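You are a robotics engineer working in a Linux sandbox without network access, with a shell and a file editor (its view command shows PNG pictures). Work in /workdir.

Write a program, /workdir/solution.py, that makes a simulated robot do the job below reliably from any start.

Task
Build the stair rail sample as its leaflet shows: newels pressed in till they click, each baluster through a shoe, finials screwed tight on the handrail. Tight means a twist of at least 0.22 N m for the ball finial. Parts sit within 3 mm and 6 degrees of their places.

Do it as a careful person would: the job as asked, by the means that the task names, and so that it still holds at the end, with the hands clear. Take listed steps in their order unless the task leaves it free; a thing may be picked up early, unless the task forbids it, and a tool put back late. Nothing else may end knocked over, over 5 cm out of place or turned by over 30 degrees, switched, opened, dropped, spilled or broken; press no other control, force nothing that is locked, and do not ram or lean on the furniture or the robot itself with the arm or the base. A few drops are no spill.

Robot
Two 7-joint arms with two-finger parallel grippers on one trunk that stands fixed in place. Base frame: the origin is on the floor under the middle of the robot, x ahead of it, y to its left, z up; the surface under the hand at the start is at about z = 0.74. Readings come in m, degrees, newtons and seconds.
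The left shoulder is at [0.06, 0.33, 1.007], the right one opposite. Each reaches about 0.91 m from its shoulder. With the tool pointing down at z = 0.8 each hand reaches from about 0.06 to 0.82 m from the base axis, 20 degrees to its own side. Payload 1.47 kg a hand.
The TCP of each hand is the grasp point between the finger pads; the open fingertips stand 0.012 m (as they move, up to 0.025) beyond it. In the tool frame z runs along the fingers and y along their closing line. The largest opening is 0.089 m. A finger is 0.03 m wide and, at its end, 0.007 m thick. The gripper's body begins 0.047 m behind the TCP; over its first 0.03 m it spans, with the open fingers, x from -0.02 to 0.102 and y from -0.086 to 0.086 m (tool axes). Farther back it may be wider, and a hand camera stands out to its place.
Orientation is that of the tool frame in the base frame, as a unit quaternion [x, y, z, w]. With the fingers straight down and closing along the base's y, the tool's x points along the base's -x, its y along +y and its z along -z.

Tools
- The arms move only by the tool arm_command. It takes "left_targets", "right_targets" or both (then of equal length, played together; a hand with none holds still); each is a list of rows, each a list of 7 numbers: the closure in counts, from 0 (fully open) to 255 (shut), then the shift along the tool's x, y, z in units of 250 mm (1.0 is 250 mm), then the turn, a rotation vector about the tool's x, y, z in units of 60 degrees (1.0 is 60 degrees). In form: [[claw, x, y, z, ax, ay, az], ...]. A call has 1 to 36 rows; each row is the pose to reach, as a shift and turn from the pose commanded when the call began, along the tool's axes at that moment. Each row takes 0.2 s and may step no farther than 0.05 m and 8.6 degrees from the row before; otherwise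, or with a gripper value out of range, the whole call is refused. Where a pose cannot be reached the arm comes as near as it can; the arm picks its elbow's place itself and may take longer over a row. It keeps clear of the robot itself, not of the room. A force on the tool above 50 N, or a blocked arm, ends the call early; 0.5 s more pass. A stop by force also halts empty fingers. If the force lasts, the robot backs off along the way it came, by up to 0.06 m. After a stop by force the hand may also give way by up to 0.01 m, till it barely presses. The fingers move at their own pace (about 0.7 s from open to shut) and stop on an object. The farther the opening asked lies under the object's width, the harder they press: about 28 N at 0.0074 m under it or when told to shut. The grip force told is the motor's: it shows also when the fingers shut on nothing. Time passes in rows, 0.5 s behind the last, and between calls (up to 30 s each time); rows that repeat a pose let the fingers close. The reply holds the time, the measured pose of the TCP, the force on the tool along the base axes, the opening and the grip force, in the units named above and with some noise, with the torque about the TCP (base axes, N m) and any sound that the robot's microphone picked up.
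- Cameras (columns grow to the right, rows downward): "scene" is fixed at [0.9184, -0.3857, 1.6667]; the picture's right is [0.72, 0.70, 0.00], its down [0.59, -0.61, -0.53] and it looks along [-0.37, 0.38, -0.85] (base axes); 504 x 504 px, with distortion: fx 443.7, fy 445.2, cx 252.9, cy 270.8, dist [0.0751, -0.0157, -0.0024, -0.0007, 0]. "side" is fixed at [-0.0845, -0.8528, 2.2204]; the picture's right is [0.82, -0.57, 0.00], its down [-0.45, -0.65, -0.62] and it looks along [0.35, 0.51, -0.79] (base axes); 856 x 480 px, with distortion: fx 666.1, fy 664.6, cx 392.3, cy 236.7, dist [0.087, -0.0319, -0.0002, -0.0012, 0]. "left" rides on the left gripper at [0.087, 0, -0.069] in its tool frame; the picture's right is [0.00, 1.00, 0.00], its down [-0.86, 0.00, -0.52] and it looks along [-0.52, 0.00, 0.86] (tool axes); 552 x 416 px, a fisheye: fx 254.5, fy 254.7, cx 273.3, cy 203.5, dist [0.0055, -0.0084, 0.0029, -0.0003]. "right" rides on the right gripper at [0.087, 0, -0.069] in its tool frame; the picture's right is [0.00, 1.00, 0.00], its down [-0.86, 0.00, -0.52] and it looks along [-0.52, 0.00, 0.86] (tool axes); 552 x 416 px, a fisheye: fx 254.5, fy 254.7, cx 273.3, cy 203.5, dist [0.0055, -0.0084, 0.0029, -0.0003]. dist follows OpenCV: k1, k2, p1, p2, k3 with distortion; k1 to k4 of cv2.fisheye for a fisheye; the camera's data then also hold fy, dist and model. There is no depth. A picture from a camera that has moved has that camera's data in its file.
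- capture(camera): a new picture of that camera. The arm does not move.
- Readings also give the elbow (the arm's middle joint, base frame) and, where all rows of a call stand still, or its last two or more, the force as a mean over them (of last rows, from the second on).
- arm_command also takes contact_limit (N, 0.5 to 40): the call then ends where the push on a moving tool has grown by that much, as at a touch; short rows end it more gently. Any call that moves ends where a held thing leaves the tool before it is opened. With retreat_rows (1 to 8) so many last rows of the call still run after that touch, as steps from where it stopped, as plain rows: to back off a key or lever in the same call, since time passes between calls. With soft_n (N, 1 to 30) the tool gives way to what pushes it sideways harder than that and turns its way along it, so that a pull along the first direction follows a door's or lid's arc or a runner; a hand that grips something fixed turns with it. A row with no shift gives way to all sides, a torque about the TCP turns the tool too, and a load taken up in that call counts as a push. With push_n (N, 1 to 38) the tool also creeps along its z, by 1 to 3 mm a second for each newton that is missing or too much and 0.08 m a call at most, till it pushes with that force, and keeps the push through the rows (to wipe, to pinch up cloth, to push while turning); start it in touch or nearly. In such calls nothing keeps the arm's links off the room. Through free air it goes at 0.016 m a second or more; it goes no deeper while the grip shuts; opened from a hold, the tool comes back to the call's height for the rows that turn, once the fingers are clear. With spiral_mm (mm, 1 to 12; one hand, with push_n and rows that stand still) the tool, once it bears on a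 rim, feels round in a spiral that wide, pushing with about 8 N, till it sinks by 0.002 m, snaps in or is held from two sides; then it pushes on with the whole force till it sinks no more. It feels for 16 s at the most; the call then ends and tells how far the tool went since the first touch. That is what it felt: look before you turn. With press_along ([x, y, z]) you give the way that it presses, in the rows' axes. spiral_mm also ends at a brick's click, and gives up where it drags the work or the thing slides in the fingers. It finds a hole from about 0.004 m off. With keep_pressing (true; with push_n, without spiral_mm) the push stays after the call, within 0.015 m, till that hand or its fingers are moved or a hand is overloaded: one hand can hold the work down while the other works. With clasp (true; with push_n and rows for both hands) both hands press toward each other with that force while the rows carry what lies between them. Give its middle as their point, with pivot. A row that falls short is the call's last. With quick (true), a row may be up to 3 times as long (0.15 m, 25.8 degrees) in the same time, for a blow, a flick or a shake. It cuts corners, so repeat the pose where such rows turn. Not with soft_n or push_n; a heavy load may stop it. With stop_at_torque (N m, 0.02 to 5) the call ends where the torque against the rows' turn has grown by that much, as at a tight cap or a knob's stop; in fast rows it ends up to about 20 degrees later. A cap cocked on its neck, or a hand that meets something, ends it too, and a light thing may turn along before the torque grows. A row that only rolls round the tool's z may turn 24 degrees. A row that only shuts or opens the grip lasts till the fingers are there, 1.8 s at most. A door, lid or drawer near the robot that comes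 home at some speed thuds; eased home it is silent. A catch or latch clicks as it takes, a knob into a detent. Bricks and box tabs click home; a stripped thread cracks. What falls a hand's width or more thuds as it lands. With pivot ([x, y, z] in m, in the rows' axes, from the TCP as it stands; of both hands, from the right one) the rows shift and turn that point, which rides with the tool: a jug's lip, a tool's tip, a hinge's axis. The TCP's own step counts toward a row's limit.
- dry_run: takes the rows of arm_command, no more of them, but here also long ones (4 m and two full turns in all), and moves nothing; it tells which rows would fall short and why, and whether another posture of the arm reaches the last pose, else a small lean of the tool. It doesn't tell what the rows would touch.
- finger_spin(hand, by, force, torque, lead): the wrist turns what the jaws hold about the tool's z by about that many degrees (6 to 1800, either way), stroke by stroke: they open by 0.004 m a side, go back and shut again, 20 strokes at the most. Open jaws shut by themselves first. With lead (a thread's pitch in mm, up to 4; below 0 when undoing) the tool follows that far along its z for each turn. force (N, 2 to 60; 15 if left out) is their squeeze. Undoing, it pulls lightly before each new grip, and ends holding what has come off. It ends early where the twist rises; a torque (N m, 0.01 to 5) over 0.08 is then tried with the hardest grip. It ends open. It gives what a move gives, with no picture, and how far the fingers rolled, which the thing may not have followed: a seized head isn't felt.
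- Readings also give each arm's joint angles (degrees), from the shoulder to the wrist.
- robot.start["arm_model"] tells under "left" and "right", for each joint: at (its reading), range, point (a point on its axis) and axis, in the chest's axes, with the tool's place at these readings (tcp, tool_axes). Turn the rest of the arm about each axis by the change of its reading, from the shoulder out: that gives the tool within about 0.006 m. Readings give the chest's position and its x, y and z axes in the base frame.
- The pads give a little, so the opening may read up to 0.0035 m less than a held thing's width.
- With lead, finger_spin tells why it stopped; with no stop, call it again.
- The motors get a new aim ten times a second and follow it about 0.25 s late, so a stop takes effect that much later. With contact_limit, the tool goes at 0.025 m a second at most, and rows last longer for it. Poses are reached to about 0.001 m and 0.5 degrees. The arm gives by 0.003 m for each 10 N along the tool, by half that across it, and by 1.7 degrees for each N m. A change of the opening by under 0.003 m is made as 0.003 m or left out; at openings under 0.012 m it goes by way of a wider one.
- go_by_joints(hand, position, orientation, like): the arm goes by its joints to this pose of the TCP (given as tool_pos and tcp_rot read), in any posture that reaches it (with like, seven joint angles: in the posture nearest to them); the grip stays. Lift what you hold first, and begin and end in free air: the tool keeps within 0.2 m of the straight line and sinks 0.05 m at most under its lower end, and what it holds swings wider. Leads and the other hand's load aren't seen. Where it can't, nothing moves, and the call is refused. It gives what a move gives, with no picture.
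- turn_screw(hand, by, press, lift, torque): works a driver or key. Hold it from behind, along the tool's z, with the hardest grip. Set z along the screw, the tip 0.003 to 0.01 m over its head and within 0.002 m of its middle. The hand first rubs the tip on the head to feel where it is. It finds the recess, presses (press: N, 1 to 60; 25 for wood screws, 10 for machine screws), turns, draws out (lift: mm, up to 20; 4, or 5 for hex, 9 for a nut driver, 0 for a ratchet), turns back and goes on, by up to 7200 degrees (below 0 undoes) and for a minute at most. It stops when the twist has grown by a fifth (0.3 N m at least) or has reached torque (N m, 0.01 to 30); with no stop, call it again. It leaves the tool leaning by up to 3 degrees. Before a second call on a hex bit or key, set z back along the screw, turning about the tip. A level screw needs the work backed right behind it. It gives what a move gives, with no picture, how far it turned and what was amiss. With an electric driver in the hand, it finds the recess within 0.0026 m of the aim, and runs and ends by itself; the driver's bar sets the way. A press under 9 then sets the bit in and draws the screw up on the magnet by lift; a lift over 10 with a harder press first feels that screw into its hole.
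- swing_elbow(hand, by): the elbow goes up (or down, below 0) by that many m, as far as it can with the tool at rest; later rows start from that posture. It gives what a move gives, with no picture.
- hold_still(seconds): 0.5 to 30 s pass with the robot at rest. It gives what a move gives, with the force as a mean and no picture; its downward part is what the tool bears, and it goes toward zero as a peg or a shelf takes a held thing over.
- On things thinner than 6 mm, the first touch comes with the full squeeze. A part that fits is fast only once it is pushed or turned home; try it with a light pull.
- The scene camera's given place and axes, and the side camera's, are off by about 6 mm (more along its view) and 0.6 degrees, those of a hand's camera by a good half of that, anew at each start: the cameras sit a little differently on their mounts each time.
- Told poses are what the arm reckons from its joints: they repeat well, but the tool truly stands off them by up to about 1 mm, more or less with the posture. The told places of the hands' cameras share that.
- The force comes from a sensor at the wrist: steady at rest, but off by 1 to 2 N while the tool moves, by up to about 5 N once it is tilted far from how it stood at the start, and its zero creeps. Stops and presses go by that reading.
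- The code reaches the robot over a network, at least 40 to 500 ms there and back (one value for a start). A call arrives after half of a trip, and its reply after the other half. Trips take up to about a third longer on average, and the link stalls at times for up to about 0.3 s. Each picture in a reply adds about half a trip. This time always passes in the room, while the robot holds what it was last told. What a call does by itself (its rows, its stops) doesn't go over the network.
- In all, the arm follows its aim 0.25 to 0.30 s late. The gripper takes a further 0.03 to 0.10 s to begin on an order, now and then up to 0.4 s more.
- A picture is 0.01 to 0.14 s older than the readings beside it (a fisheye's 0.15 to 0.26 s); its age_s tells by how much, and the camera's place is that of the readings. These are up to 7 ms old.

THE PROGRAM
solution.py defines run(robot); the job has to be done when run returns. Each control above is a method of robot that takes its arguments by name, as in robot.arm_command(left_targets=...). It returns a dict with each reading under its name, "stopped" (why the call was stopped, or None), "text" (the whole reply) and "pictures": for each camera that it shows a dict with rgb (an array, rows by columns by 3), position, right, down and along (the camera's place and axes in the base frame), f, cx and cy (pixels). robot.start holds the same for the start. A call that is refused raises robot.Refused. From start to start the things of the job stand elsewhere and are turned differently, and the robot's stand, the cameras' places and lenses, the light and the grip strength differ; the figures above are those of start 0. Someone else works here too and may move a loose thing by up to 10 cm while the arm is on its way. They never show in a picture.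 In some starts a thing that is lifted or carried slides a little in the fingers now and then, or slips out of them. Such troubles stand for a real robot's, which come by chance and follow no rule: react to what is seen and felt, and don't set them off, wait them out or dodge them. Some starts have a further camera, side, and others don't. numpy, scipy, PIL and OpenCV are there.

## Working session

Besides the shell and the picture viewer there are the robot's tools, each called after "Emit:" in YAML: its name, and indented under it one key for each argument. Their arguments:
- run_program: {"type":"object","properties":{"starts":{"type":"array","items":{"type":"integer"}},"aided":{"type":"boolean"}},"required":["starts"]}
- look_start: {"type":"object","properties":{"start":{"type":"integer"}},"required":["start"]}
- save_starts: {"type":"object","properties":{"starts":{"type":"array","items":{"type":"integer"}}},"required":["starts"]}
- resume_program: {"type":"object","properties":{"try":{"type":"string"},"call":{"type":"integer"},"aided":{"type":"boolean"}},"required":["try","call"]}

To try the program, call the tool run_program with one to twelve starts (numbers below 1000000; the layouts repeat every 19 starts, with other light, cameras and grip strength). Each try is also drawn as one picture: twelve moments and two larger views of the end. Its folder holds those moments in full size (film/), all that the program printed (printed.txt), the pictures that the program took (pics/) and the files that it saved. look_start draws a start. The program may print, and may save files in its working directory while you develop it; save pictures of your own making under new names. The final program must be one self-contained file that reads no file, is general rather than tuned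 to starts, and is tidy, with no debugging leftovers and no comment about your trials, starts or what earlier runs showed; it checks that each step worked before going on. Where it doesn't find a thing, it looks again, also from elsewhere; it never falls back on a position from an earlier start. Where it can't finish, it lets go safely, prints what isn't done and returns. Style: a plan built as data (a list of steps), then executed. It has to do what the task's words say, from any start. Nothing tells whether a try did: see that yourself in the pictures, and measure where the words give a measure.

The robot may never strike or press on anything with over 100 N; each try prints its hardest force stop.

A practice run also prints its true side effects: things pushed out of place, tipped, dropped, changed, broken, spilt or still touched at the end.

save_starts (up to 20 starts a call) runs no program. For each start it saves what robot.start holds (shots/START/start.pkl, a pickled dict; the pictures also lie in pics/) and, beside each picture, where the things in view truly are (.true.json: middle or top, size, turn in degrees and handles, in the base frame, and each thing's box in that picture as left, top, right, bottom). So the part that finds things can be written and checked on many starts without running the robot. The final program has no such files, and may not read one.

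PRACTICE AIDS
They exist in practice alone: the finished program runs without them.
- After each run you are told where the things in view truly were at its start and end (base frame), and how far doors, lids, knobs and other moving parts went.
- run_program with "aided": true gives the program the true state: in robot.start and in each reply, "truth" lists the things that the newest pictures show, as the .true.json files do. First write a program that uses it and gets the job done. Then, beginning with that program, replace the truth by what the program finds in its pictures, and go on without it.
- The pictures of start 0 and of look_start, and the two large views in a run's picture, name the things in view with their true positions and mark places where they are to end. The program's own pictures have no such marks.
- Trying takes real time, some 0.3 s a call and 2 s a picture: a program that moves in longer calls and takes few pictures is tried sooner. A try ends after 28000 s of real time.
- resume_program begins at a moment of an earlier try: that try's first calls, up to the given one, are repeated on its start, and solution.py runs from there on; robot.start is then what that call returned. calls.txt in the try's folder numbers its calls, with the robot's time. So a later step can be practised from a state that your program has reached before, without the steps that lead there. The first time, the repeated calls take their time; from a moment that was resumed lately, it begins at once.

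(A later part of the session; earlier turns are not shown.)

```bash
cd /workdir; cat src/00_head.py src/10_shapes.py src/20_view.py
```

```text
"""Builds the stair rail sample with two arms and the cameras on their hands.

The hands survey the table, calibrate their cameras on it and fit edge models to the parts. The plan
is a list of steps; each step looks again, moves one part along a checked path and verifies the result.
Lengths are in metres (part drawings in millimetres), angles in degrees, poses are 4 x 4 matrices.
"""
import itertools
from collections import Counter, defaultdict, namedtuple

import cv2
import numpy as np
from scipy.optimize import least_squares
from scipy.sparse.csgraph import dijkstra
from scipy.spatial.transform import Rotation

MM = 0.001
TABLE = 0.74
HANDS = ("left", "right")


# ---------------------------------------------------------------- geometry

def unit(v):
    v = np.asarray(v, float)
    return v / (np.linalg.norm(v, axis=-1, keepdims=True) + 1e-12)


def frame(axes=np.eye(3), origin=(0, 0, 0)):
    pose = np.eye(4)
    pose[:3, :3], pose[:3, 3] = axes, origin
    return pose


def shift(x=0.0, y=0.0, z=0.0):
    return frame(origin=(x, y, z))


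def turn(axis, degrees):
    return frame(Rotation.from_euler(axis, degrees, degrees=True).as_matrix())


def inverse(pose):
    return frame(pose[:3, :3].T, -pose[:3, :3].T @ pose[:3, 3])


def carry(pose, points):
    return np.asarray(points) @ pose[:3, :3].T + pose[:3, 3]


def squared(axes):
    """The rotation matrix nearest to a rounded one."""
    u, _, vt = np.linalg.svd(np.asarray(axes, float))
    return u @ vt


def nudged(pose, twist, pivot):
    """The pose after a shift twist[:3] and a turn twist[3:] (radians) about the pivot."""
    axes = Rotation.from_rotvec(twist[3:]).as_matrix()
    return frame(axes, pivot + twist[:3] - axes @ pivot) @ pose


def angle_between(a, b):
    """Degrees of turn from one pose to another."""
    cosine = (np.sum(a[:3, :3] * b[:3, :3]) - 1) / 2
    return float(np.degrees(np.arccos(np.clip(cosine, -1, 1))))


def distance(a, b):
    return float(np.linalg.norm(a[:3, 3] - b[:3, 3]))


def yaw_of(tool):
    """The turn of a tool's closing line about the vertical, as tool_pose takes it."""
    return float(np.degrees(np.arctan2(-tool[0, 1], tool[1, 1])))


def tool_pose(position, yaw, tilt=0.0):
    """A tool that points down, turned by yaw and leaning by tilt (above 0: camera on top)."""
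    return shift(*position) @ turn("z", yaw) @ turn("y", 180 + tilt)


def box_table(rows):
    """Boxes given in millimetres as (x0, x1, y0, y1, z0, z1), as (poses, half sizes)."""
    spans = np.array(rows, float).reshape(-1, 3, 2) * MM
    return np.array([shift(*middle) for middle in spans.mean(2)]), np.abs(np.diff(spans)[..., 0]) / 2


def placed(pose, boxes):
    return pose @ boxes[0], boxes[1]


def joined(tables):
    return tuple(np.concatenate(column) for column in zip(*tables))


def within(points, room):
    """The points in the frame of each box of the room, as (axis, point, box)."""
    axes = room[0][:, :3, :3].transpose(2, 1, 0)
    return points @ axes - np.sum(axes * room[0][:, :3, 3].T, 1, keepdims=True)


def point_gaps(points, room):
    """The distance from each point to each box of the room."""
    return np.sqrt(np.sum(np.maximum(np.abs(within(points, room)) - room[1].T[:, None], 0) ** 2, 0))


def gaps(poses, halves, room, far=0.04):
    """For boxes poses[..., k] with half sizes halves[k]: the gap to the nearest box of the room, at most far."""
    shape, (room_poses, room_halves) = poses.shape[:-2], room
    halves = np.broadcast_to(halves, shape + (3,)).reshape(-1, 3)
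    poses = poses.reshape(-1, 4, 4)
    result = np.full(len(poses), far)
    apart = within(poses[:, :3, 3], room)
    outside = np.sum(np.maximum(np.abs(apart) - room_halves.T[:, None], 0) ** 2, 0)
    mine, theirs = np.nonzero(outside < (np.linalg.norm(halves, axis=1)[:, None] + far) ** 2)
    t, a, b = apart[:, mine, theirs].T, room_halves[theirs], halves[mine]
    axes = room_poses[theirs, :3, :3].transpose(0, 2, 1) @ poses[mine, :3, :3]
    size = np.abs(axes)
    gap = np.maximum((np.abs(t) - a - np.einsum("nij,nj->ni", size, b)).max(1),
                     (np.abs(np.einsum("ni,nij->nj", t, axes)) - b - np.einsum("ni,nij->nj", a, size)).max(1))
    i, j = [1, 2, 0], [2, 0, 1]
    across = np.abs(t[:, j, None] * axes[:, i] - t[:, i, None] * axes[:, j]) - a[:, i, None] * size[:, j] \
        - a[:, j, None] * size[:, i] - b[:, None, i] * size[:, :, j] - b[:, None, j] * size[:, :, i]
    length = np.sqrt(np.maximum(1 - axes ** 2, 1e-9))
    np.minimum.at(result, mine, np.maximum(gap, np.where(length > 0.05, across / length, -1).max((1, 2))))
    return result.reshape(shape)


# ---------------------------------------------------------------- the parts as drawings

def oblong(z, length, width=None, x=0.0, y=0.0):
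    a, b = length / 2, (width or length) / 2
    return np.array([[x + a, y + b, z], [x - a, y + b, z], [x - a, y - b, z], [x + a, y - b, z]])


def circle(z, radius, x=0.0, y=0.0, corners=16):
    t = np.arange(corners) * 2 * np.pi / corners
    radius = radius * (1 + 1 / np.cos(np.pi / corners)) / 2
    return np.stack([x + radius * np.cos(t), y + radius * np.sin(t), np.full(corners, float(z))], 1)


def squares(*sections):
    return [oblong(z, side) for z, side in sections]


def turned(*sections, x=0.0, corners=16):
    return [circle(z, radius, x, corners=corners) for z, radius in sections]


def moulding(half_length, *profile):
    """A bar along x; its profile (y, z) runs anticlockwise."""
    return [np.array([[x, y, z] for y, z in profile], float) for x in (-half_length, half_length)]


SILHOUETTE, STEP, CREASE = 0, 1, 2
WOOD, IRON, WHITE, STEEL = range(4)


class Shape:
    """A rigid thing: stacks of rings for its look, marks on its faces and boxes for its bulk.

    solids: (material, rings); marks: (outline, face normal, is the inside brighter); hollow: rings of a bore.
    """

    def __init__(self, solids, boxes, marks=(), hollow=None, spacing=3.0, turns=1):
        self.material = solids[0][0]
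        self.boxes = box_table(boxes)
        self.turns = turns
        self.labels = [np.array(outline) * MM for outline, _, brighter in marks if brighter]
        self._edges, self._hulls = [], []
        for material, rings in solids:
            self._add_solid(material, np.array(rings, float), hollow)
        for outline, normal, brighter in marks:
            self._add_mark(np.array(outline, float), np.array(normal, float), brighter)
        self._sample(spacing)
        most = max(len(hull) for hull in self._hulls)
        self.planes = np.array([np.resize(hull, (most, 4)) for hull in self._hulls]) * [1, 1, 1, MM]
        self.corners = np.concatenate([np.concatenate(rings) for _, rings in solids]) * MM
        self.middle = (self.corners.min(0) + self.corners.max(0)) / 2
        self.radius = np.linalg.norm(self.corners - self.middle, axis=1).max()

    def _add_solid(self, material, rings, hollow):
        axis = unit(rings[-1].mean(0) - rings[0].mean(0))
        normals, centres = self._faces(rings)
        for k in range(len(rings) - 1):
            sides = np.c_[normals[k], np.sum(normals[k] * centres[k], 1)]
            ends = [[*-axis, -axis @ rings[k, 0]], [*axis, axis @ rings[k + 1, 0]]]
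            if hollow is None and axis @ (rings[k + 1, 0] - rings[k, 0]) > 0.01:
                self._hulls.append(np.r_[sides, ends])
        if hollow is None:
            return self._add_skin(material, rings, axis)
        bore = np.array(hollow, float)
        self._add_skin(material, np.r_[bore[:1], rings, bore[::-1]], None)
        sides = np.c_[normals.reshape(-1, 3), np.sum(normals * centres, 2).ravel()]
        for normal, centre in zip(*[faces[0] for faces in self._faces(bore)]):
            self._hulls.append(np.r_[sides, [[*-axis, -axis @ rings[0, 0]], ends[1], [*-normal, -normal @ centre]]])

    @staticmethod
    def _faces(rings):
        beside = np.roll(rings, -1, 1)
        normals = unit(np.cross(beside[1:] - rings[:-1], rings[1:] - beside[:-1]))
        return normals, (rings[:-1] + rings[1:] + beside[:-1] + beside[1:]) / 4

    def _add_skin(self, material, rings, axis):
        """Edges with the two faces that meet there; without an axis the rings close on themselves."""
        normals, centres = self._faces(rings)
        count, corners = rings.shape[:2]
        for k, j in itertools.product(range(count), range(corners)):
            a, b = rings[k, j], rings[k, (j + 1) % corners]
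            if k < count - 1:
                self._edges.append((a, rings[k + 1, j], normals[k, j - 1], normals[k, j],
                                    centres[k, j - 1], centres[k, j], material, corners < 12, 0))
            if axis is None and k == count - 1:
                continue
            below = (normals[k - 1, j], centres[k - 1, j]) if k or axis is None else (-axis, rings[0].mean(0))
            above = (normals[k, j], centres[k, j]) if k < count - 1 else (axis, rings[k].mean(0))
            self._edges.append((a, b, below[0], above[0], below[1], above[1], material, True, 0))

    def _add_mark(self, outline, normal, brighter):
        middle = outline.mean(0)
        for a, b in zip(outline, np.roll(outline, -1, 0)):
            beyond = a + b - middle
            sides = (middle, beyond) if brighter else (beyond, middle)
            self._edges.append((a, b, normal, normal, *sides, self.material, False, 1))

    def _sample(self, spacing):
        a, b, n1, n2, c1, c2, material, crisp, mark = (np.array(column) for column in zip(*self._edges))
        length = np.linalg.norm(b - a, axis=1)
        along = unit(b - a)
        into = [unit(c - a - along * np.sum((c - a) * along, 1, keepdims=True)) for c in (c1, c2)]
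        counts = np.maximum(1, np.round(length / spacing)).astype(int)
        edge = np.repeat(np.arange(len(a)), counts)
        share = np.concatenate([(np.arange(n) + 0.5) / n for n in counts])
        self.points = (a[edge] + (b - a)[edge] * share[:, None]) * MM
        self.along, self.length = along[edge], (length / counts)[edge] * MM
        self.normals, self.into = np.stack([n1, n2], 1)[edge], np.stack(into, 1)[edge]
        self.sharp = (crisp & (np.sum(n1 * n2, 1) < 0.93))[edge]
        self.stuff, self.mark = material[edge], mark[edge] > 0

    def hides(self, eye, points, slack=0.0003):
        """Which of the points lie behind this thing as seen from the eye (all in its own frame)."""
        rays = points - eye
        reach = np.clip((rays @ (self.middle - eye)) / np.sum(rays * rays, 1), 0, 1)
        near = np.linalg.norm(eye + rays * reach[:, None] - self.middle, axis=1) < self.radius
        hidden = np.zeros(len(points), bool)
        if near.any():
            room = (self.planes[..., 3] - slack - self.planes[..., :3] @ eye)[..., None]
            rate = self.planes[..., :3] @ rays[near].T
            crossing = room / np.where(np.abs(rate) < 1e-12, 1e-12, rate)
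            enter = np.where(rate < -1e-12, crossing, 0).max(1)
            leave = np.where(rate > -1e-12, crossing, 1).min(1)
            hidden[near] = (np.maximum(enter, 0) < np.minimum(leave, 1)).any(0)
        return hidden

    def contains(self, points, slack=0.0):
        return ((self.planes[..., :3] @ points.T) < self.planes[..., 3:] + slack).all(1).any(0)

    def alike(self):
        """The turns that leave the thing looking the same."""
        return [turn("z", 360 * k / self.turns) for k in range(self.turns)]


UP, DOWNWARD = (0, 0, 1), (0, 0, -1)
BALUSTER_HOLES, NEWEL_HOLES, DOWELS = (-102, -34, 34, 102), (-170, 170), (-68, 68)


def newel_shape(material, body, marks=()):
    return Shape([*[(material, rings) for rings in body], (material, squares((0, 24), (22, 24))),
                  (STEEL, turned((180, 4), (233, 4), corners=12))],
                 [(-12, 12, -12, 12, 0, 22), (-21, 21, -21, 21, 22, 180), (-4, 4, -4, 4, 180, 233)],
                 marks, spacing=4, turns=4)


def flutes():
    face = [np.array([[21, y - 1.4, 62], [21, y + 1.4, 62], [21, y + 1.4, 162], [21, y - 1.4, 162]])
            for y in (-9, 0, 9)]
    return [(carry(turn("z", yaw), outline), carry(turn("z", yaw), (1, 0, 0)), False)
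            for yaw in (0, 90, 180, 270) for outline in face]


def skirt_shape(material):
    walls = [(-29.5, 29.5, 21.7, 29.5, 0, 26), (-29.5, 29.5, -29.5, -21.7, 0, 26)]
    walls += [(y0, y1, x0, x1, z0, z1) for x0, x1, y0, y1, z0, z1 in walls]
    return Shape([(material, squares((0, 59), (17.5, 59), (26, 49.5)))], walls, hollow=squares((0, 43.5), (26, 43.5)), turns=4)


def baluster_shape(ornament, radius):
    return Shape([(IRON, squares((0, 12.7), (182, 12.7))), (IRON, turned((182, 4), (189, 4), (193, 2), corners=12)),
                  (IRON, turned(*ornament))],
                 [(-6.4, 6.4, -6.4, 6.4, 0, 182), (-4, 4, -4, 4, 182, 193),
                  (-radius, radius, -radius, radius, ornament[0][0], ornament[-1][0])], spacing=4, turns=4)


BASE = Shape(
    [(WOOD, moulding(210, (50, 0), (50, 32), (-58, 32), (-63, 31), (-67, 27), (-68, 22), (-66, 16), (-50, 0))),
     *[(WOOD, turned((32, 4), (47, 4), x=x, corners=12)) for x in DOWELS]],
    [(-210, 210, -68, 50, 0, 32), (-72, -64, -4, 4, 32, 47), (64, 72, -4, 4, 32, 47)],
    [*[(oblong(32, 14, x=x), UP, False) for x in BALUSTER_HOLES],
     *[(oblong(32, 25.4, x=x), UP, False) for x in NEWEL_HOLES],
     (oblong(32, 132, 17, y=-41.5), UP, True), (oblong(32, 50, 12, x=-172, y=-42), UP, True)], spacing=5)
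SHOE_RAIL = Shape(
    [(WOOD, [oblong(0, 273.4, 45.5), oblong(15.6, 273.4, 45.5)])], [(-137, 137, -23, 23, 0, 16)],
    [mark for z, normal in ((16, UP), (0, DOWNWARD)) for mark in
     [*[(oblong(z, 14, x=x), normal, False) for x in BALUSTER_HOLES],
      *[(circle(z, 4.5, x, corners=8), normal, False) for x in DOWELS]]], spacing=4, turns=2)
HALF_RAIL = [(23, 0), (25.8, 19), *[(17.3 + 8.5 * np.cos(t), 31.5 + 8.5 * np.sin(t)) for t in np.radians(range(0, 91, 18))]]
HANDRAIL = Shape(
    [(WOOD, moulding(200, *HALF_RAIL, *[(-y, z) for y, z in HALF_RAIL[::-1]]))],
    [(-200, 200, -26, 26, 0, 40)],
    [(circle(z, 5, x, corners=8), normal, False) for x in NEWEL_HOLES for z, normal in ((40, UP), (0, DOWNWARD))],
    spacing=5, turns=2)
SHOE = Shape([(IRON, squares((0, 32), (9.5, 32), (22, 21)))], [(-16, 16, -16, 16, 0, 22)], spacing=2, turns=4)
TWISTED = baluster_shape(((80, 6), (86, 7.6), (146, 7.6), (152, 6)), 8)
KNUCKLE = baluster_shape(((96, 6.5), (101, 9), (107, 8.5), (115, 13), (121, 13), (129, 8.5), (135, 9), (140, 6.5)), 13)
WHITE_NEWEL = newel_shape(WHITE, [squares((22, 42), (178, 42), (180, 39))], flutes())
OAK_NEWEL = newel_shape(WOOD, [
    squares((22, 42), (62, 42), (71, 30)), squares((140, 30), (148, 42), (178, 42), (180, 39)),
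    turned((71, 14), (75, 17.5), (81, 14), (93, 18.7), (128, 13.5), (135, 17.5), (140, 14))])
WHITE_SKIRT, OAK_SKIRT = skirt_shape(WHITE), skirt_shape(WOOD)
FINIAL = Shape(
    [(WOOD, turned((0, 15.5), (15.2, 15.5), (17, 10),
                   *[(34.4 + 17.6 * np.sin(t), 17.6 * np.cos(t)) for t in np.radians(range(-54, 90, 17))]))],
    [(-14, 14, -14, 14, 0, 18), (-15.5, 15.5, -15.5, 15.5, 18, 52)],
    [(circle(0, 4.5, corners=8), DOWNWARD, False)], spacing=2.5, turns=24)
BALL = np.array([0, 0, 34.4]) * MM
RACK = Shape([(WOOD, [oblong(0, 240, 70), oblong(38, 240, 70)])], [(-120, 120, -35, 35, 0, 38)], spacing=5, turns=2)
STAND = Shape([(WOOD, [oblong(0, 170, 70), oblong(30, 170, 70)])], [(-85, 85, -35, 35, 0, 30)],
              [(oblong(30, 26, x=x), UP, False) for x in (-45, 45)], spacing=5, turns=2)
LEAFLET = Shape(
    [(WHITE, moulding(210, (0, 0), (1, 0), (154, 265.5), (153, 266)))],
    [(-210, 210, 19 * k, 200, 0, 33.3 * (k + 1)) for k in range(8)],
    [([(x, 0.5 * up, 0.866 * up) for x, up in ((9, 21), (193, 21), (193, 73), (9, 73))], (0, -0.866, 0.5), False)],
    spacing=10)
LEAFLET_PICTURE = Shape([(WOOD, [oblong(z, 195, 60, x=101, y=23) for z in (0, 42)])], [(9, 193, 0, 46, 0, 42)])


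def finger_tip(opening):
    """How far the fingertips stand beyond the TCP; the fingers swing on links of 55 mm."""
    return (np.sqrt(55 ** 2 - (opening / MM / 2 - 9) ** 2) - 30) * MM


def gripper_rows(opening):
    """The hand as boxes in the tool frame (millimetres); the first four are the fingers."""
    y, tip = opening / MM / 2, finger_tip(opening) / MM
    side = [(-16, 16, y, y + 8, tip - 12, tip), (-16, 16, y, y + 14, tip - 62, tip - 12),
            (-12, 12, y, y + 24, tip - 75, tip - 50), (-9, 9, 30, y * 0.8 + 54, tip - 105, tip - 62)]
    rows = [row for x0, x1, y0, y1, z0, z1 in side for row in ((x0, x1, y0, y1, z0, z1), (x0, x1, -y1, -y0, z0, z1))]
    return rows + [(-22, 30, -53, 53, -80, -45), (-38, 38, -55, 55, -170, -80), (-58, -30, -20, 20, -122, -82),
                   (72, 113, -16, 16, -100, -65), (35, 90, -12, 12, -130, -85)]


# ---------------------------------------------------------------- pictures

def told_pose(picture):
    return frame(squared([picture["right"], picture["down"], picture["along"]]).T, picture["position"])


class View:
    """A hand camera's picture with its place; mount is the camera's own error, colour its white."""

    def __init__(self, picture, tool, opening, mount=np.eye(4), colour=None):
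        self.rgb = np.asarray(picture["rgb"], np.float32)
        self.told = told_pose(picture)
        self.focal = np.array([picture["f"], picture["fy"]])
        self.centre = np.array([picture["cx"], picture["cy"]])
        self.lens = np.array(picture["dist"], float)
        self.tool, self.opening = tool, opening
        self.place(mount)
        self.sight = self._sight()
        self.balance(self.table_colour() if colour is None else colour)

    def place(self, mount):
        self.pose = self.told @ mount
        self.eye = self.pose[:3, 3]

    def project(self, points):
        x, y, z = np.moveaxis((points - self.eye) @ self.pose[:3, :3], -1, 0)
        radius = np.hypot(x, y) + 1e-9
        t = np.minimum(np.arctan2(radius, z), 1.6)
        k, t2 = self.lens, t * t
        scale = t * (1 + t2 * (k[0] + t2 * (k[1] + t2 * (k[2] + t2 * k[3])))) / radius
        return np.stack([x * scale * self.focal[0] + self.centre[0], y * scale * self.focal[1] + self.centre[1]], -1)

    @staticmethod
    def read(image, pixels, mode=cv2.INTER_LINEAR):
        grid = np.asarray(pixels, np.float32)
        values = cv2.remap(image, grid.reshape(len(grid), -1, 2), None, mode)
        return values.reshape(grid.shape[:-1] + image.shape[2:])

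    def shows(self, pixels, past_fingers=False):
        """Whether the room is seen at the pixels; what lies between the fingers is not hidden by them."""
        return self.read(self.sight, pixels, cv2.INTER_NEAREST) + past_fingers > 1

    def _sight(self):
        """What each pixel shows: 0 the lens's rim or the palm, 1 a finger, 2 the room."""
        height, width = self.rgb.shape[:2]
        v, u = np.mgrid[:height, :width]
        free = (np.hypot(u - self.centre[0], v - self.centre[1]) < 0.49 * width).astype(np.uint8)
        free[:2], free[int(0.86 * height):], free[:, :2], free[:, -2:] = 0, 0, 0, 0
        framed = free.copy()
        for row in gripper_rows(self.opening)[:8]:
            spans = [np.linspace(low, high, 4) * MM for low, high in np.reshape(row, (3, 2))]
            pixels = self.project(carry(self.tool, np.array(list(itertools.product(*spans)))))
            cv2.fillConvexPoly(free, cv2.convexHull(pixels.round().astype(np.int32)), 0)
        return cv2.erode(free + framed, np.ones((5, 5), np.uint8))

    def _table_pixels(self):
        pixels = self.project(table_grid(0.008)).reshape(-1, 1, 2)
        colours = self.read(self.rgb, pixels)[self.shows(pixels)] + 1
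        return colours[colours.sum(1) > 150] if len(colours) > 200 else self.rgb[self.sight > 1] + 1

    def table_colour(self):
        colours = self._table_pixels()
        warmth = (colours[:, 0] - colours[:, 2]) / colours.sum(1)
        grey = np.median(colours[warmth < np.percentile(warmth, 20) + 0.05], 0)
        return grey / grey.mean()

    def balance(self, colour):
        """Two channels, lightness and warmth, in which the table reads about (1, 0)."""
        colours = self._table_pixels() / colour
        grey = colours[np.abs(colours[:, 0] - colours[:, 2]) < 0.06 * colours.sum(1)]
        level = np.clip(np.median(grey), 90, 200) if len(grey) > 50 else 140
        red, green, blue = np.moveaxis(self.rgb / (colour * level).astype(np.float32), -1, 0)
        self.tones = cv2.GaussianBlur(np.dstack([(red + green + blue) / 3, red - blue]), (0, 0), 0.6)


def stuff_of(tones):
    """How much lightness and warmth look like wood, iron and white paint, each from 0 to 1."""
    light, warmth = tones[..., 0], tones[..., 1] / (tones[..., 0] + 0.1)
    wood = np.clip((warmth - 0.15) / 0.3, 0, 1)
    iron = np.clip((0.6 - light) / 0.25, 0, 1) * (1 - wood)
    white = np.clip((light - 0.95) / 0.4, 0, 1) * (1 - wood)
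    return np.stack([wood, iron, white], -1)


AREA = np.array([[0.2, 1.0], [-0.7, 0.72]])


def table_grid(step, z=TABLE, area=AREA):
    xs, ys = (np.arange(low, high, step, dtype=np.float32) for low, high in area)
    return np.stack(np.broadcast_arrays(xs[:, None], ys[None], np.float32(z)), -1)


# ---------------------------------------------------------------- calibration of a hand's camera

def table_matches(views, reach):
    """Spots of the table's grain found in two views each: (view, view, ray, ray), rays in camera axes."""
    grid, half, grains, usable = table_grid(MM), 12, [], []
    for view in views:
        pixels = view.project(grid)
        tones = view.read(view.tones, pixels, cv2.INTER_CUBIC)
        rays = unit(grid - view.eye)
        bare = (stuff_of(cv2.GaussianBlur(tones, (0, 0), 1.5))[..., :2].sum(-1) < 0.15) & (rays[..., 2] < -0.6)
        bare &= (rays @ view.pose[:3, 2] > 0.55) & view.shows(pixels)
        usable.append(cv2.erode(bare.astype(np.uint8), np.ones((2 * half + 5,) * 2, np.uint8), borderValue=0))
        light = np.log(np.maximum(tones[..., 0], 0.05))
        grains.append(cv2.GaussianBlur(light, (0, 0), 1) - cv2.GaussianBlur(light, (0, 0), 6))
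    found, wide = [], half + reach
    for i, j in itertools.combinations(range(len(views)), 2):
        both = np.pad((usable[i] & usable[j])[wide:-wide, wide:-wide], wide)
        spots = cv2.goodFeaturesToTrack(grains[i], 40, 0.02, 18, mask=both, blockSize=11) if both.any() else None
        for v, u in ([] if spots is None else spots.reshape(-1, 2).astype(int)):
            offset = peak_offset(cv2.matchTemplate(grains[j][u - wide:u + wide + 1, v - wide:v + wide + 1],
                                                   grains[i][u - half:u + half + 1, v - half:v + half + 1],
                                                   cv2.TM_CCOEFF_NORMED))
            if offset is not None:
                found.append((i, j, carry(inverse(views[i].pose), grid[u, v]),
                              carry(inverse(views[j].pose), grid[u, v] + np.r_[offset, 0] * MM)))
    return found


def peak_offset(match):
    """Where a clear peak of a correlation lies from its middle, or None."""
    a, b = np.unravel_index(match.argmax(), match.shape)
    if match[a, b] < 0.75 or min(a, b) < 1 or max(a, b) > len(match) - 2:
        return None
    m = match[a - 1:a + 2, b - 1:b + 2].astype(float)
    mixed = (m[2, 2] + m[0, 0] - m[2, 0] - m[0, 2]) / 4
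    curve = np.array([[m[2, 1] + m[0, 1] - 2 * m[1, 1], mixed], [mixed, m[1, 2] + m[1, 0] - 2 * m[1, 1]]])
    if np.linalg.eigvalsh(curve).max() > -0.02:
        return None
    return np.array([a, b]) - len(match) // 2 - np.linalg.solve(curve, [m[2, 1] - m[0, 1], m[1, 2] - m[1, 0]]) / 2


def calibrate(views):
    """The camera's mount error that makes all views agree on the table."""
    told, spread = np.array([view.told for view in views]), np.repeat([0.004, 0.008], 3)
    error = np.zeros(6)
    for reach in (16, 5):
        matches = table_matches(views, reach)
        if len(matches) < 60:
            break
        first, second, rays_first, rays_second = (np.array(column) for column in zip(*matches))

        def residuals(scaled):
            poses = told @ nudged(np.eye(4), scaled * spread, np.zeros(3))
            spots = []
            for index, rays in ((first, rays_first), (second, rays_second)):
                eye, way = poses[index, :3, 3], np.einsum("nij,nj->ni", poses[index, :3, :3], rays)
                spots.append(eye[:, :2] + way[:, :2] * ((TABLE - eye[:, 2]) / way[:, 2])[:, None])
            return np.r_[(spots[0] - spots[1]).ravel() / 0.0003, scaled]

        for loss in ("soft_l1", "cauchy"):
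            error = least_squares(residuals, error, loss=loss).x
        for view in views:
            view.place(nudged(np.eye(4), error * spread, np.zeros(3)))
    return nudged(np.eye(4), error * spread, np.zeros(3))
```

```bash
cd /workdir; cat src/30_fit.py src/35_find.py
```

```text
# ---------------------------------------------------------------- fitting a drawing to pictures

class Part:
    """A thing in the room. Once built in, it has its place and its seat, its pose on the base.

    It is leaning if it does not lie level, and faint if it was once missed in a picture although it was there.
    """

    def __init__(self, name, shape, pose=None, leaning=False):
        self.name, self.shape, self.pose, self.leaning = name, shape, pose, leaning
        self.place, self.seat, self.faint = None, None, False

    @property
    def middle(self):
        return carry(self.pose, self.shape.middle)


class Outline:
    """The edges of a thing that a view should show, with what the picture holds across each of them."""
    STEP = 0.5

    def __init__(self, shape, pose, view, others, reach):
        eye = carry(inverse(pose), view.eye)
        facing = np.einsum("nkj,nj->nk", shape.normals, unit(eye - shape.points))
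        front = facing > 0.02
        rim = (front[:, 0] != front[:, 1]) & ~shape.mark
        plain = (shape.stuff != IRON) | (np.linalg.norm(eye - shape.points, axis=1) < 0.15)
        inner = (shape.sharp | shape.mark) & (facing.min(1) > 0.15) & plain
        keep = np.flatnonzero(rim | inner)
        points = carry(pose, shape.points[keep])
        pixels = view.project(points)
        gripped = (np.abs(carry(inverse(view.tool), points)[:, 1]) < view.opening / 2 + 0.002) & (shape.stuff[keep] != IRON)
        shown = view.shows(pixels[:, None], gripped[:, None])[:, 0] if len(keep) else gripped
        for thing, place in [(shape, pose)] + [(other.shape, other.pose) for other in others]:
            back = inverse(place)
            shown[shown] = ~thing.hides(carry(back, view.eye), carry(back, points[shown]))
        keep, self.points, self.pixels = keep[shown], points[shown], pixels[shown]
        self.count = len(keep)
        if not self.count:
            return
        upward = shape.normals[keep] @ pose[2, :3]
        self.stuff = shape.stuff[keep]
        stepped = (shape.mark[keep] | (np.abs(upward[:, 0] - upward[:, 1]) > 0.6)) & (self.stuff != IRON)
        self.kind = np.where(rim[keep], SILHOUETTE, np.where(stepped, STEP, CREASE))
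        side = np.where(rim[keep], front[keep, 1], upward[:, 1] > upward[:, 0] + 0.01).astype(int)
        self.lit = upward[np.arange(self.count), side] > 0.6
        self.motion = np.stack([view.project(self.points + step) - self.pixels for step in np.eye(3) * 1e-4], -1) / 1e-4
        along, inward = (np.einsum("nij,nj->ni", self.motion, way @ pose[:3, :3].T)
                         for way in (shape.along[keep], shape.into[keep, side]))
        self.weight = np.minimum(np.linalg.norm(along, axis=1) * shape.length[keep] / 3, 1.5)
        along = unit(along)
        self.normal = along[:, ::-1] * [1, -1]
        self.normal *= np.where(np.sum(self.normal * inward, 1) < 0, -1, 1)[:, None]
        self._read(view, along, reach, gripped[shown])

    def _read(self, view, along, reach, gripped):
        offsets = np.arange(-reach - 2, reach + 2.1, self.STEP)
        line = self.pixels[:, None] + offsets[:, None] * self.normal[:, None]
        tones = sum(view.read(view.tones, line + k * along[:, None]) for k in (-1.2, 0, 1.2)) / 3
        light, warmth = np.moveaxis((tones[:, 5:-3] - tones[:, 3:-5]), -1, 0)
        self.inside, outside = stuff_of(tones[:, 8:]), stuff_of(tones[:, :-8])
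        rim = np.select([self.stuff[:, None] == k for k in (WOOD, IRON, WHITE)],
                        [np.maximum(warmth, 0) * 1.3 + np.abs(light) * outside[..., 1] + outside[..., 0]
                         * np.hypot(light, warmth) * self.inside[..., 0],
                         np.maximum(-light, 0) * (1 - self.inside[..., 0]),
                         np.where(self.lit[:, None], np.maximum(light, 0), np.abs(light)) + np.maximum(-warmth, 0)],
                        np.abs(light) + np.maximum(-warmth, 0))
        self.evidence = np.select([self.kind[:, None] == SILHOUETTE, self.kind[:, None] == STEP],
                                  [rim, np.maximum(light, 0)], np.abs(light) * (0.7 + 1.5 * self.inside[..., 1]))
        self.evidence *= view.shows(line[:, 4:-4], gripped[:, None])

    def slopes(self, pivot):
        """How far each edge moves along its normal, in pixels, for a twist about the pivot."""
        push = np.einsum("ni,nij->nj", self.normal, self.motion)
        return np.c_[push, np.cross(self.points - pivot, push)]


def peaks_of(evidence):
    """Offsets (pixels) and strengths (0 to 1) of the edges found along each line."""
    before, here, after = evidence[:, :-2], evidence[:, 1:-1], evidence[:, 2:]
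    top = (here > before) & (here >= after)
    fine = np.where(top, (after - before) / (2 * (2 * here - before - after) + 1e-9), 0)
    offsets = (np.arange(here.shape[1]) - here.shape[1] // 2 + fine) * Outline.STEP
    return offsets, np.where(top, here ** 2 / (here ** 2 + 0.07 ** 2), 0)


def freedom(shifts, turns, axes=np.eye(3)):
    """Columns of twists, one spread long each: shifts (mm) along and turns (degrees) about the axes."""
    spread = np.r_[np.array(shifts) * MM, np.radians(turns)]
    return (np.kron(np.eye(2), axes) * spread)[:, spread > 0]


def on_table(millimetres, degrees, height=0, leaning=False):
    """The freedom of a thing that lies level, or of one that leans on something."""
    return freedom((millimetres, millimetres, 0.6 * millimetres if leaning else height),
                   (degrees * leaning, degrees * leaning, degrees))


def outlines(shape, pose, views, others, reach):
    found = [Outline(shape, pose, view, others, reach) for view in views]
    return [outline for outline in found if outline.count]


def gathered(seen, name):
    return np.concatenate([getattr(outline, name) for outline in seen])


def evened(weight, slopes):
    """Weights that give every direction of motion the same say, so that a bar's ends count like its sides."""
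    normal = slopes.T @ (slopes * weight[:, None])
    normal += 0.02 * np.trace(normal) / len(normal) * np.eye(len(normal))
    return weight * np.sum(slopes @ np.linalg.inv(normal) * slopes, 1)


def fit(shape, start, views, free, others=(), pivot=None, search=True):
    """The pose near start, within the given freedom, whose edges lie on those in the views."""
    pivot = carry(start, shape.middle) if pivot is None else pivot
    amounts, pose = np.zeros(free.shape[1]), start
    for stage, width in enumerate((None, 1.5, 0.8) if search else (1.5, 0.8)):
        seen = outlines(shape, pose, views, others, 5 if width else 24)
        if not seen:
            break
        slopes = np.concatenate([outline.slopes(pivot) for outline in seen]) @ free
        evidence, weight = gathered(seen, "evidence"), gathered(seen, "weight")
        if width is None:
            amounts = searched(evidence, slopes, evened(weight, slopes))
        else:
            amounts = amounts + settled(evidence, slopes, weight, amounts, width)
        pose = nudged(start, free @ amounts, pivot)
    return pose


def searched(evidence, slopes, weight):
    """The amounts, out of many tried, that bring most edges onto evidence."""
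    rng = np.random.default_rng(0)
    rows, weight = np.unique(rng.choice(len(weight), 600, p=weight / weight.sum()), return_counts=True)
    evidence, slopes = evidence[rows], slopes[rows]
    strength = (evidence ** 2 / (evidence ** 2 + 0.1 ** 2)).astype(np.float32)
    best, middle = np.zeros(slopes.shape[1]), evidence.shape[1] // 2
    for scale, count, blur in ((1.0, 2500, 3.0), (0.3, 500, 2.0), (0.1, 300, 1.0)):
        smooth = np.pad(cv2.GaussianBlur(strength, (15, 1), blur), ((0, 0), (1, 1)))
        tries = best + scale * np.r_[[best * 0], rng.normal(size=(count, len(best)))]
        index = np.clip(np.round(tries @ slopes.T / Outline.STEP).astype(int) + middle + 1, 0, smooth.shape[1] - 1)
        score = smooth[np.arange(len(weight)), index] @ weight / weight.sum() - 0.004 * np.sum(tries ** 2, 1)
        best = tries[score.argmax()]
    return best


def settled(evidence, slopes, weight, amounts, width):
    """The robust least-squares step that draws each edge to the peaks near it."""
    offsets, strength = peaks_of(evidence)
    step = np.zeros(len(amounts))
    for _ in range(8):
        misses = offsets - (slopes @ step)[:, None]
        belief = strength * np.exp(-0.5 * (misses / width) ** 2)
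        belief /= belief.sum(1, keepdims=True) + 0.15
        trust = weight / (2 * width ** 2)
        normal = slopes.T @ (slopes * (belief.sum(1) * trust)[:, None]) + np.eye(len(step))
        step += np.linalg.solve(normal, slopes.T @ (np.sum(belief * misses, 1) * trust) - amounts - step)
    return step


def support(shape, pose, views, others=()):
    """The share of a thing's edges that the views bear out, and how many edges they could show."""
    seen = outlines(shape, pose, views, others, 3)
    if not seen:
        return 0.0, 0.0
    offsets, strength = peaks_of(gathered(seen, "evidence"))
    borne = (strength * np.exp(-0.5 * (offsets / 1.1) ** 2)).max(1)
    weight, stuff = gathered(seen, "weight"), gathered(seen, "stuff")
    wood, iron, _ = gathered(seen, "inside")[:, 6].T
    colour = np.select([stuff == WOOD, stuff == IRON, stuff == WHITE], [wood, iron, 1 - wood - iron], 1 - wood)
    rim = weight * (gathered(seen, "kind") == SILHOUETTE)
    right_colour = min(1.0, colour @ rim / (rim.sum() + 1e-9) / 0.7)
    say = evened(weight, np.concatenate([outline.slopes(pose[:3, 3])[:, :2] for outline in seen]))
    return float(borne @ say / say.sum() * right_colour), float(weight.sum())


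# ---------------------------------------------------------------- finding things

class Rest:
    """One way in which a thing may lie on the table, and the heights (mm) at which it is told best.

    Only in a steady way is a thing ever put down.
    """

    def __init__(self, shape, heights, tipped=0.0, steady=True, about="y"):
        pose = turn(about, tipped) @ shift(*-shape.middle)
        self.pose = shift(z=TABLE - carry(pose, shape.corners)[:, 2].min()) @ pose
        self.shape, self.heights, self.steady = shape, heights, steady
        self.turns = shape.turns if tipped % 180 == 0 else 1
        self.reach = np.linalg.norm(carry(self.pose, shape.corners)[:, :2], axis=1).max()

    def at(self, x, y, yaw):
        return shift(x, y) @ turn("z", yaw) @ self.pose

    def stencil(self, height, step):
        """A picture of its section, above 0 within and below 0 in a band around it."""
        half = int(self.reach / step) + 6
        spots = table_grid(step / 3, TABLE + (height - 1) * MM, np.array([[-half - 1 / 3, half + 0.5]] * 2) * step)
        section = self.shape.contains(carry(inverse(self.pose), spots.reshape(-1, 3))).reshape(spots.shape[:2])
        section = section.astype(np.uint8)
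        for label in self.shape.labels:
            corners = (carry(self.pose, label) - spots[0, 0])[:, 1::-1] * 3 / step
            cv2.fillConvexPoly(section, corners.round().astype(np.int32), 0)
        band = cv2.dilate(section, cv2.getStructuringElement(cv2.MORPH_ELLIPSE, (19, 19))) - section
        both = section / max(section.sum(), 1) - band / max(band.sum(), 1)
        return 9 * cv2.resize(both.astype(np.float32), (2 * half + 1,) * 2, interpolation=cv2.INTER_AREA)


# For each shape: the ways in which it is laid out, then the ways in which it may come down after a fall.
RESTS = {
    BASE: ([Rest(BASE, [32])], []),
    HANDRAIL: ([Rest(HANDRAIL, [32])], [Rest(HANDRAIL, [44], 90, steady=False, about="x")]),
    SHOE_RAIL: ([Rest(SHOE_RAIL, [16])], [Rest(SHOE_RAIL, [44], 90, steady=False, about="x")]),
    STAND: ([Rest(STAND, [26])], []),
    RACK: ([Rest(RACK, [32])], []),
    LEAFLET: ([Rest(LEAFLET_PICTURE, [42])], []),
    SHOE: ([Rest(SHOE, [8, 16])], [Rest(SHOE, [16], 180), Rest(SHOE, [16], 90, steady=False),
                                   Rest(SHOE, [16], 114)]),
    FINIAL: ([Rest(FINIAL, [16], 88)], [Rest(FINIAL, [8, 32])]),
    WHITE_NEWEL: ([Rest(WHITE_NEWEL, [42], 90), Rest(WHITE_NEWEL, [180], steady=False)], []),
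    OAK_NEWEL: ([Rest(OAK_NEWEL, [26], 90), Rest(OAK_NEWEL, [42, 100, 180], steady=False)], []),
    TWISTED: ([], [Rest(TWISTED, [8], 89.5), Rest(TWISTED, [62, 116, 170], steady=False)]),
    KNUCKLE: ([], [Rest(KNUCKLE, [8], 86.5), Rest(KNUCKLE, [62, 116, 170], steady=False)]),
    **{skirt: ([Rest(skirt, [26])], [Rest(skirt, [26], 180), Rest(skirt, [32], 100)])
       for skirt in (WHITE_SKIRT, OAK_SKIRT)},
}


def clearest(views, point, count):
    """The views that show a point best."""
    def merit(view):
        shown = view.shows(view.project(point)[None, None])[0, 0]
        return (0.2 + shown) * (unit(point - view.eye) @ view.pose[:3, 2]) / np.linalg.norm(point - view.eye)
    return sorted(views, key=merit, reverse=True)[:count]


class Search:
    """Looks for things in a set of views: stencils on level slices of the room suggest, edges decide."""
    STEP = 0.002
    SLOPES = np.array(list(itertools.product(np.linspace(-0.6, 0.6, 61), repeat=2)))

    def __init__(self, views, area=AREA):
        self.views, self.area, self.slices = views, area, {}

    def slice(self, height):
        if height not in self.slices:
            grid = table_grid(self.STEP, TABLE + height * MM, self.area)
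            total, weights = 0, 0.02
            for view in self.views:
                pixels = view.project(grid)
                weight = np.clip(-unit(grid - view.eye)[..., 2:] - 0.4, 0, 1) ** 2
                weight *= view.shows(pixels)[..., None]
                total, weights = total + stuff_of(view.read(view.tones, pixels)) * weight, weights + weight
            self.slices[height] = (total / weights).astype(np.float32)
        return self.slices[height]

    def suggestions(self, rest, count, known, lift):
        """Poses on the table at which the thing's sections, lifted by so many millimetres, match the slices best.

        They keep away from the known things; with a lift, only from those of the same stuff.
        """
        coarse = 2 if rest.reach > 0.13 else 1
        step = self.STEP * coarse
        maps = [cv2.blur(self.slice(height + lift)[..., rest.shape.material], (2 * coarse - 1,) * 2)[::coarse, ::coarse]
                for height in rest.heights]
        stencils = [rest.stencil(height, step) for height in rest.heights]
        period, size = 360 / rest.turns, stencils[0].shape
        yaws = np.linspace(0, period, int(np.ceil(period / min(15, np.degrees(2 * step / rest.reach)))), False)
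        best, best_yaw = np.full(maps[0].shape, -1.0), np.zeros(maps[0].shape)
        for yaw in yaws:
            spin = cv2.getRotationMatrix2D((size[0] // 2, size[0] // 2), yaw, 1)
            score = sum(cv2.filter2D(image, -1, cv2.warpAffine(stencil, spin, size), borderType=cv2.BORDER_REPLICATE)
                        for image, stencil in zip(maps, stencils)) / len(maps)
            best_yaw[score > best], best = yaw, np.maximum(best, score)
        heart = (np.argwhere(stencils[0] > 0).mean(0) - size[0] // 2) * step
        reversed_ = shift(*2 * heart) @ turn("z", 180)
        best[best < cv2.dilate(best, np.ones((7, 7)))] = -1
        for other in (other for other in known if not lift or other.shape.material == rest.shape.material):
            corners = (carry(other.pose, other.shape.corners)[:, :2] - self.area[:, 0]) / step
            cv2.fillConvexPoly(best, cv2.convexHull(corners[:, ::-1].round().astype(np.int32)), -1.0)
        for _ in range(count):
            u, v = np.unravel_index(best.argmax(), best.shape)
            if best[u, v] < 0.08:
                return
            x, y = self.area[:, 0] + np.array([u, v]) * step
            yield rest.at(x, y, best_yaw[u, v])
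            if rest.turns == 1:
                yield shift(x, y) @ turn("z", best_yaw[u, v]) @ reversed_ @ rest.pose
            cv2.circle(best, (int(v), int(u)), int(max(0.02, rest.reach / 3) / step), -1.0, -1)

    def bedded(self, shape, pose, known):
        """The pose in which a thing comes to rest, tilting as it must, when it is lowered onto the known things."""
        points, middle = carry(pose, shape.points[::len(shape.points) // 400 + 1]), carry(pose, shape.middle)
        room = joined(placed(part.pose, part.shape.boxes) for part in known)
        tops = room[0][:, 2, 3] + np.sum(np.abs(room[0][:, 2, :3]) * room[1], 1)
        under = np.any([point_gaps(points * (1, 1, 0) + (0, 0, TABLE + z), room) == 0 for z in (0.008, 0.024, 0.04)], 0)
        ground = np.where(under & (tops < TABLE + 0.075), tops, TABLE).max(1)
        lifts = (ground - points[:, 2] - self.SLOPES @ (points - middle)[:, :2].T).max(1)
        best = np.argmin(lifts + 0.006 * np.linalg.norm(self.SLOPES, axis=1))
        return nudged(pose, np.r_[0, 0, lifts[best], np.arctan(self.SLOPES[best, ::-1]) * (1, -1), 0], middle)

    def guesses(self, rest, count, known, fallen):
        """Rough poses of a thing at rest, and whether it leans: on the table and, if fallen, on other things."""
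        for lift in (0, 18, 36) if fallen else (0,):
            poses = self.suggestions(rest, 5 * count, known, lift)
            beds = ((pose, self.bedded(rest.shape, pose, known) if lift else pose) for pose in poses)
            free = ((bed, angle_between(pose, bed) > 1) for pose, bed in beds
                    if (distance(pose, bed) > 0.003 or not lift) and not overlaps(rest.shape, bed, known))
            yield from itertools.islice(free, count * (2 if rest.turns == 1 else 1))

    def in_rack(self, name, shape, known, fallen):
        """(support, part) of a baluster standing, or else leaning, in each hole of the rack that is not taken."""
        holes = [part.pose @ shift(x * MM, 0, 6 * MM) for part in known if part.shape is RACK for x in (-90, -30, 30, 90)]
        for hole, leaning in itertools.product(holes, {False, fallen}):
            if all(distance(hole, part.pose) > 0.01 for part in known):
                views = clearest(self.views, carry(hole, shape.middle), 8)
                free = freedom((1.5, 1.5, 0), (2.5 * leaning, 2.5 * leaning, 0.5))
                pose = fit(shape, hole, views, free, known, hole[:3, 3])
                yield support(shape, pose, views, known)[0] * (1.1 if leaning else 1.25), Part(name, shape, pose, leaning)

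    def candidates(self, name, shape, known, fallen=False, count=6):
        """(support, part) for places where the thing may be, clear of the known things, the best first."""
        found = list(self.in_rack(name, shape, known, fallen)) if shape in (TWISTED, KNUCKLE) else []
        for rest in RESTS[shape][0] + (RESTS[shape][1] if fallen else []):
            for pose, leaning in self.guesses(rest, count, known, fallen and shape in HANDLING):
                views = clearest(self.views, carry(pose, shape.middle), 6)
                doubt = 8 if shape is LEAFLET else 5
                pose = fit(shape, pose, views, on_table(doubt, np.degrees(doubt * MM / rest.reach), 0, leaning), known)
                if shape is FINIAL and rest.turns == 1:
                    pose = fit(shape, swung_round(pose, views, known), views, on_table(2, 10), known)
                share, edges = support(shape, pose, views, known)
                likely = (1 if rest in RESTS[shape][0] else 0.9) * (0.9 if leaning else 1)
                if not overlaps(shape, pose, known):
                    found.append((share * min(1, edges / 40) * likely, Part(name, shape, pose, leaning)))
        return sorted(found, key=lambda item: -item[0])


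def swung_round(pose, views, known):
    """A lying finial turned about its ball to where the views show its collar."""
    ball = carry(pose, BALL)
    return max((nudged(pose, np.radians([0, 0, 0, 0, 0, yaw]), ball) for yaw in range(0, 360, 20)),
               key=lambda tried: support(FINIAL, tried, views, known)[0])


# What lies on the table, the most telling first: (name, shape, how many).
KIT = [("base", BASE, 1), ("leaflet", LEAFLET, 1), ("handrail", HANDRAIL, 1), ("shoe rail", SHOE_RAIL, 1),
       ("newel stand", STAND, 1), ("oak newel", OAK_NEWEL, 1), ("rack", RACK, 1),
       ("white newel", WHITE_NEWEL, 1), ("oak skirt", OAK_SKIRT, 1), ("white skirt", WHITE_SKIRT, 1),
       ("finial", FINIAL, 2), ("shoe", SHOE, 4), ("twisted baluster", TWISTED, 2), ("knuckle baluster", KNUCKLE, 2)]
KIT_SIZE = sum(count for _, _, count in KIT)
CONVINCING = 0.38


def find_kit(views, known, fallen=False, doubtful=()):
    """Adds to the known things whatever the views show of the rest.

    Look-alikes compete for the same spots, and new finds with the doubtful old ones, given as (support, part).
    """
    search = Search(views)
    for _, alike in itertools.groupby(KIT, key=lambda entry: entry[0].split()[-1]):
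        missing, options, found = {}, [], []
        for name, shape, count in alike:
            missing[shape] = count - sum(part.shape is shape for part in known)
            options += [option for option in doubtful if option[1].shape is shape]
            options += search.candidates(name, shape, known, fallen, missing[shape] + 6) if missing[shape] else []
        for share, part in sorted(options, key=lambda option: -option[0]):
            if missing[part.shape] and share > CONVINCING and not overlaps(part.shape, part.pose, found):
                found.append(part)
                missing[part.shape] -= 1
        known += found


def overlaps(shape, pose, others, depth=0.01):
    if not others:
        return False
    return gaps(*placed(pose, shape.boxes), joined(placed(o.pose, o.shape.boxes) for o in others)).min() < -depth
```

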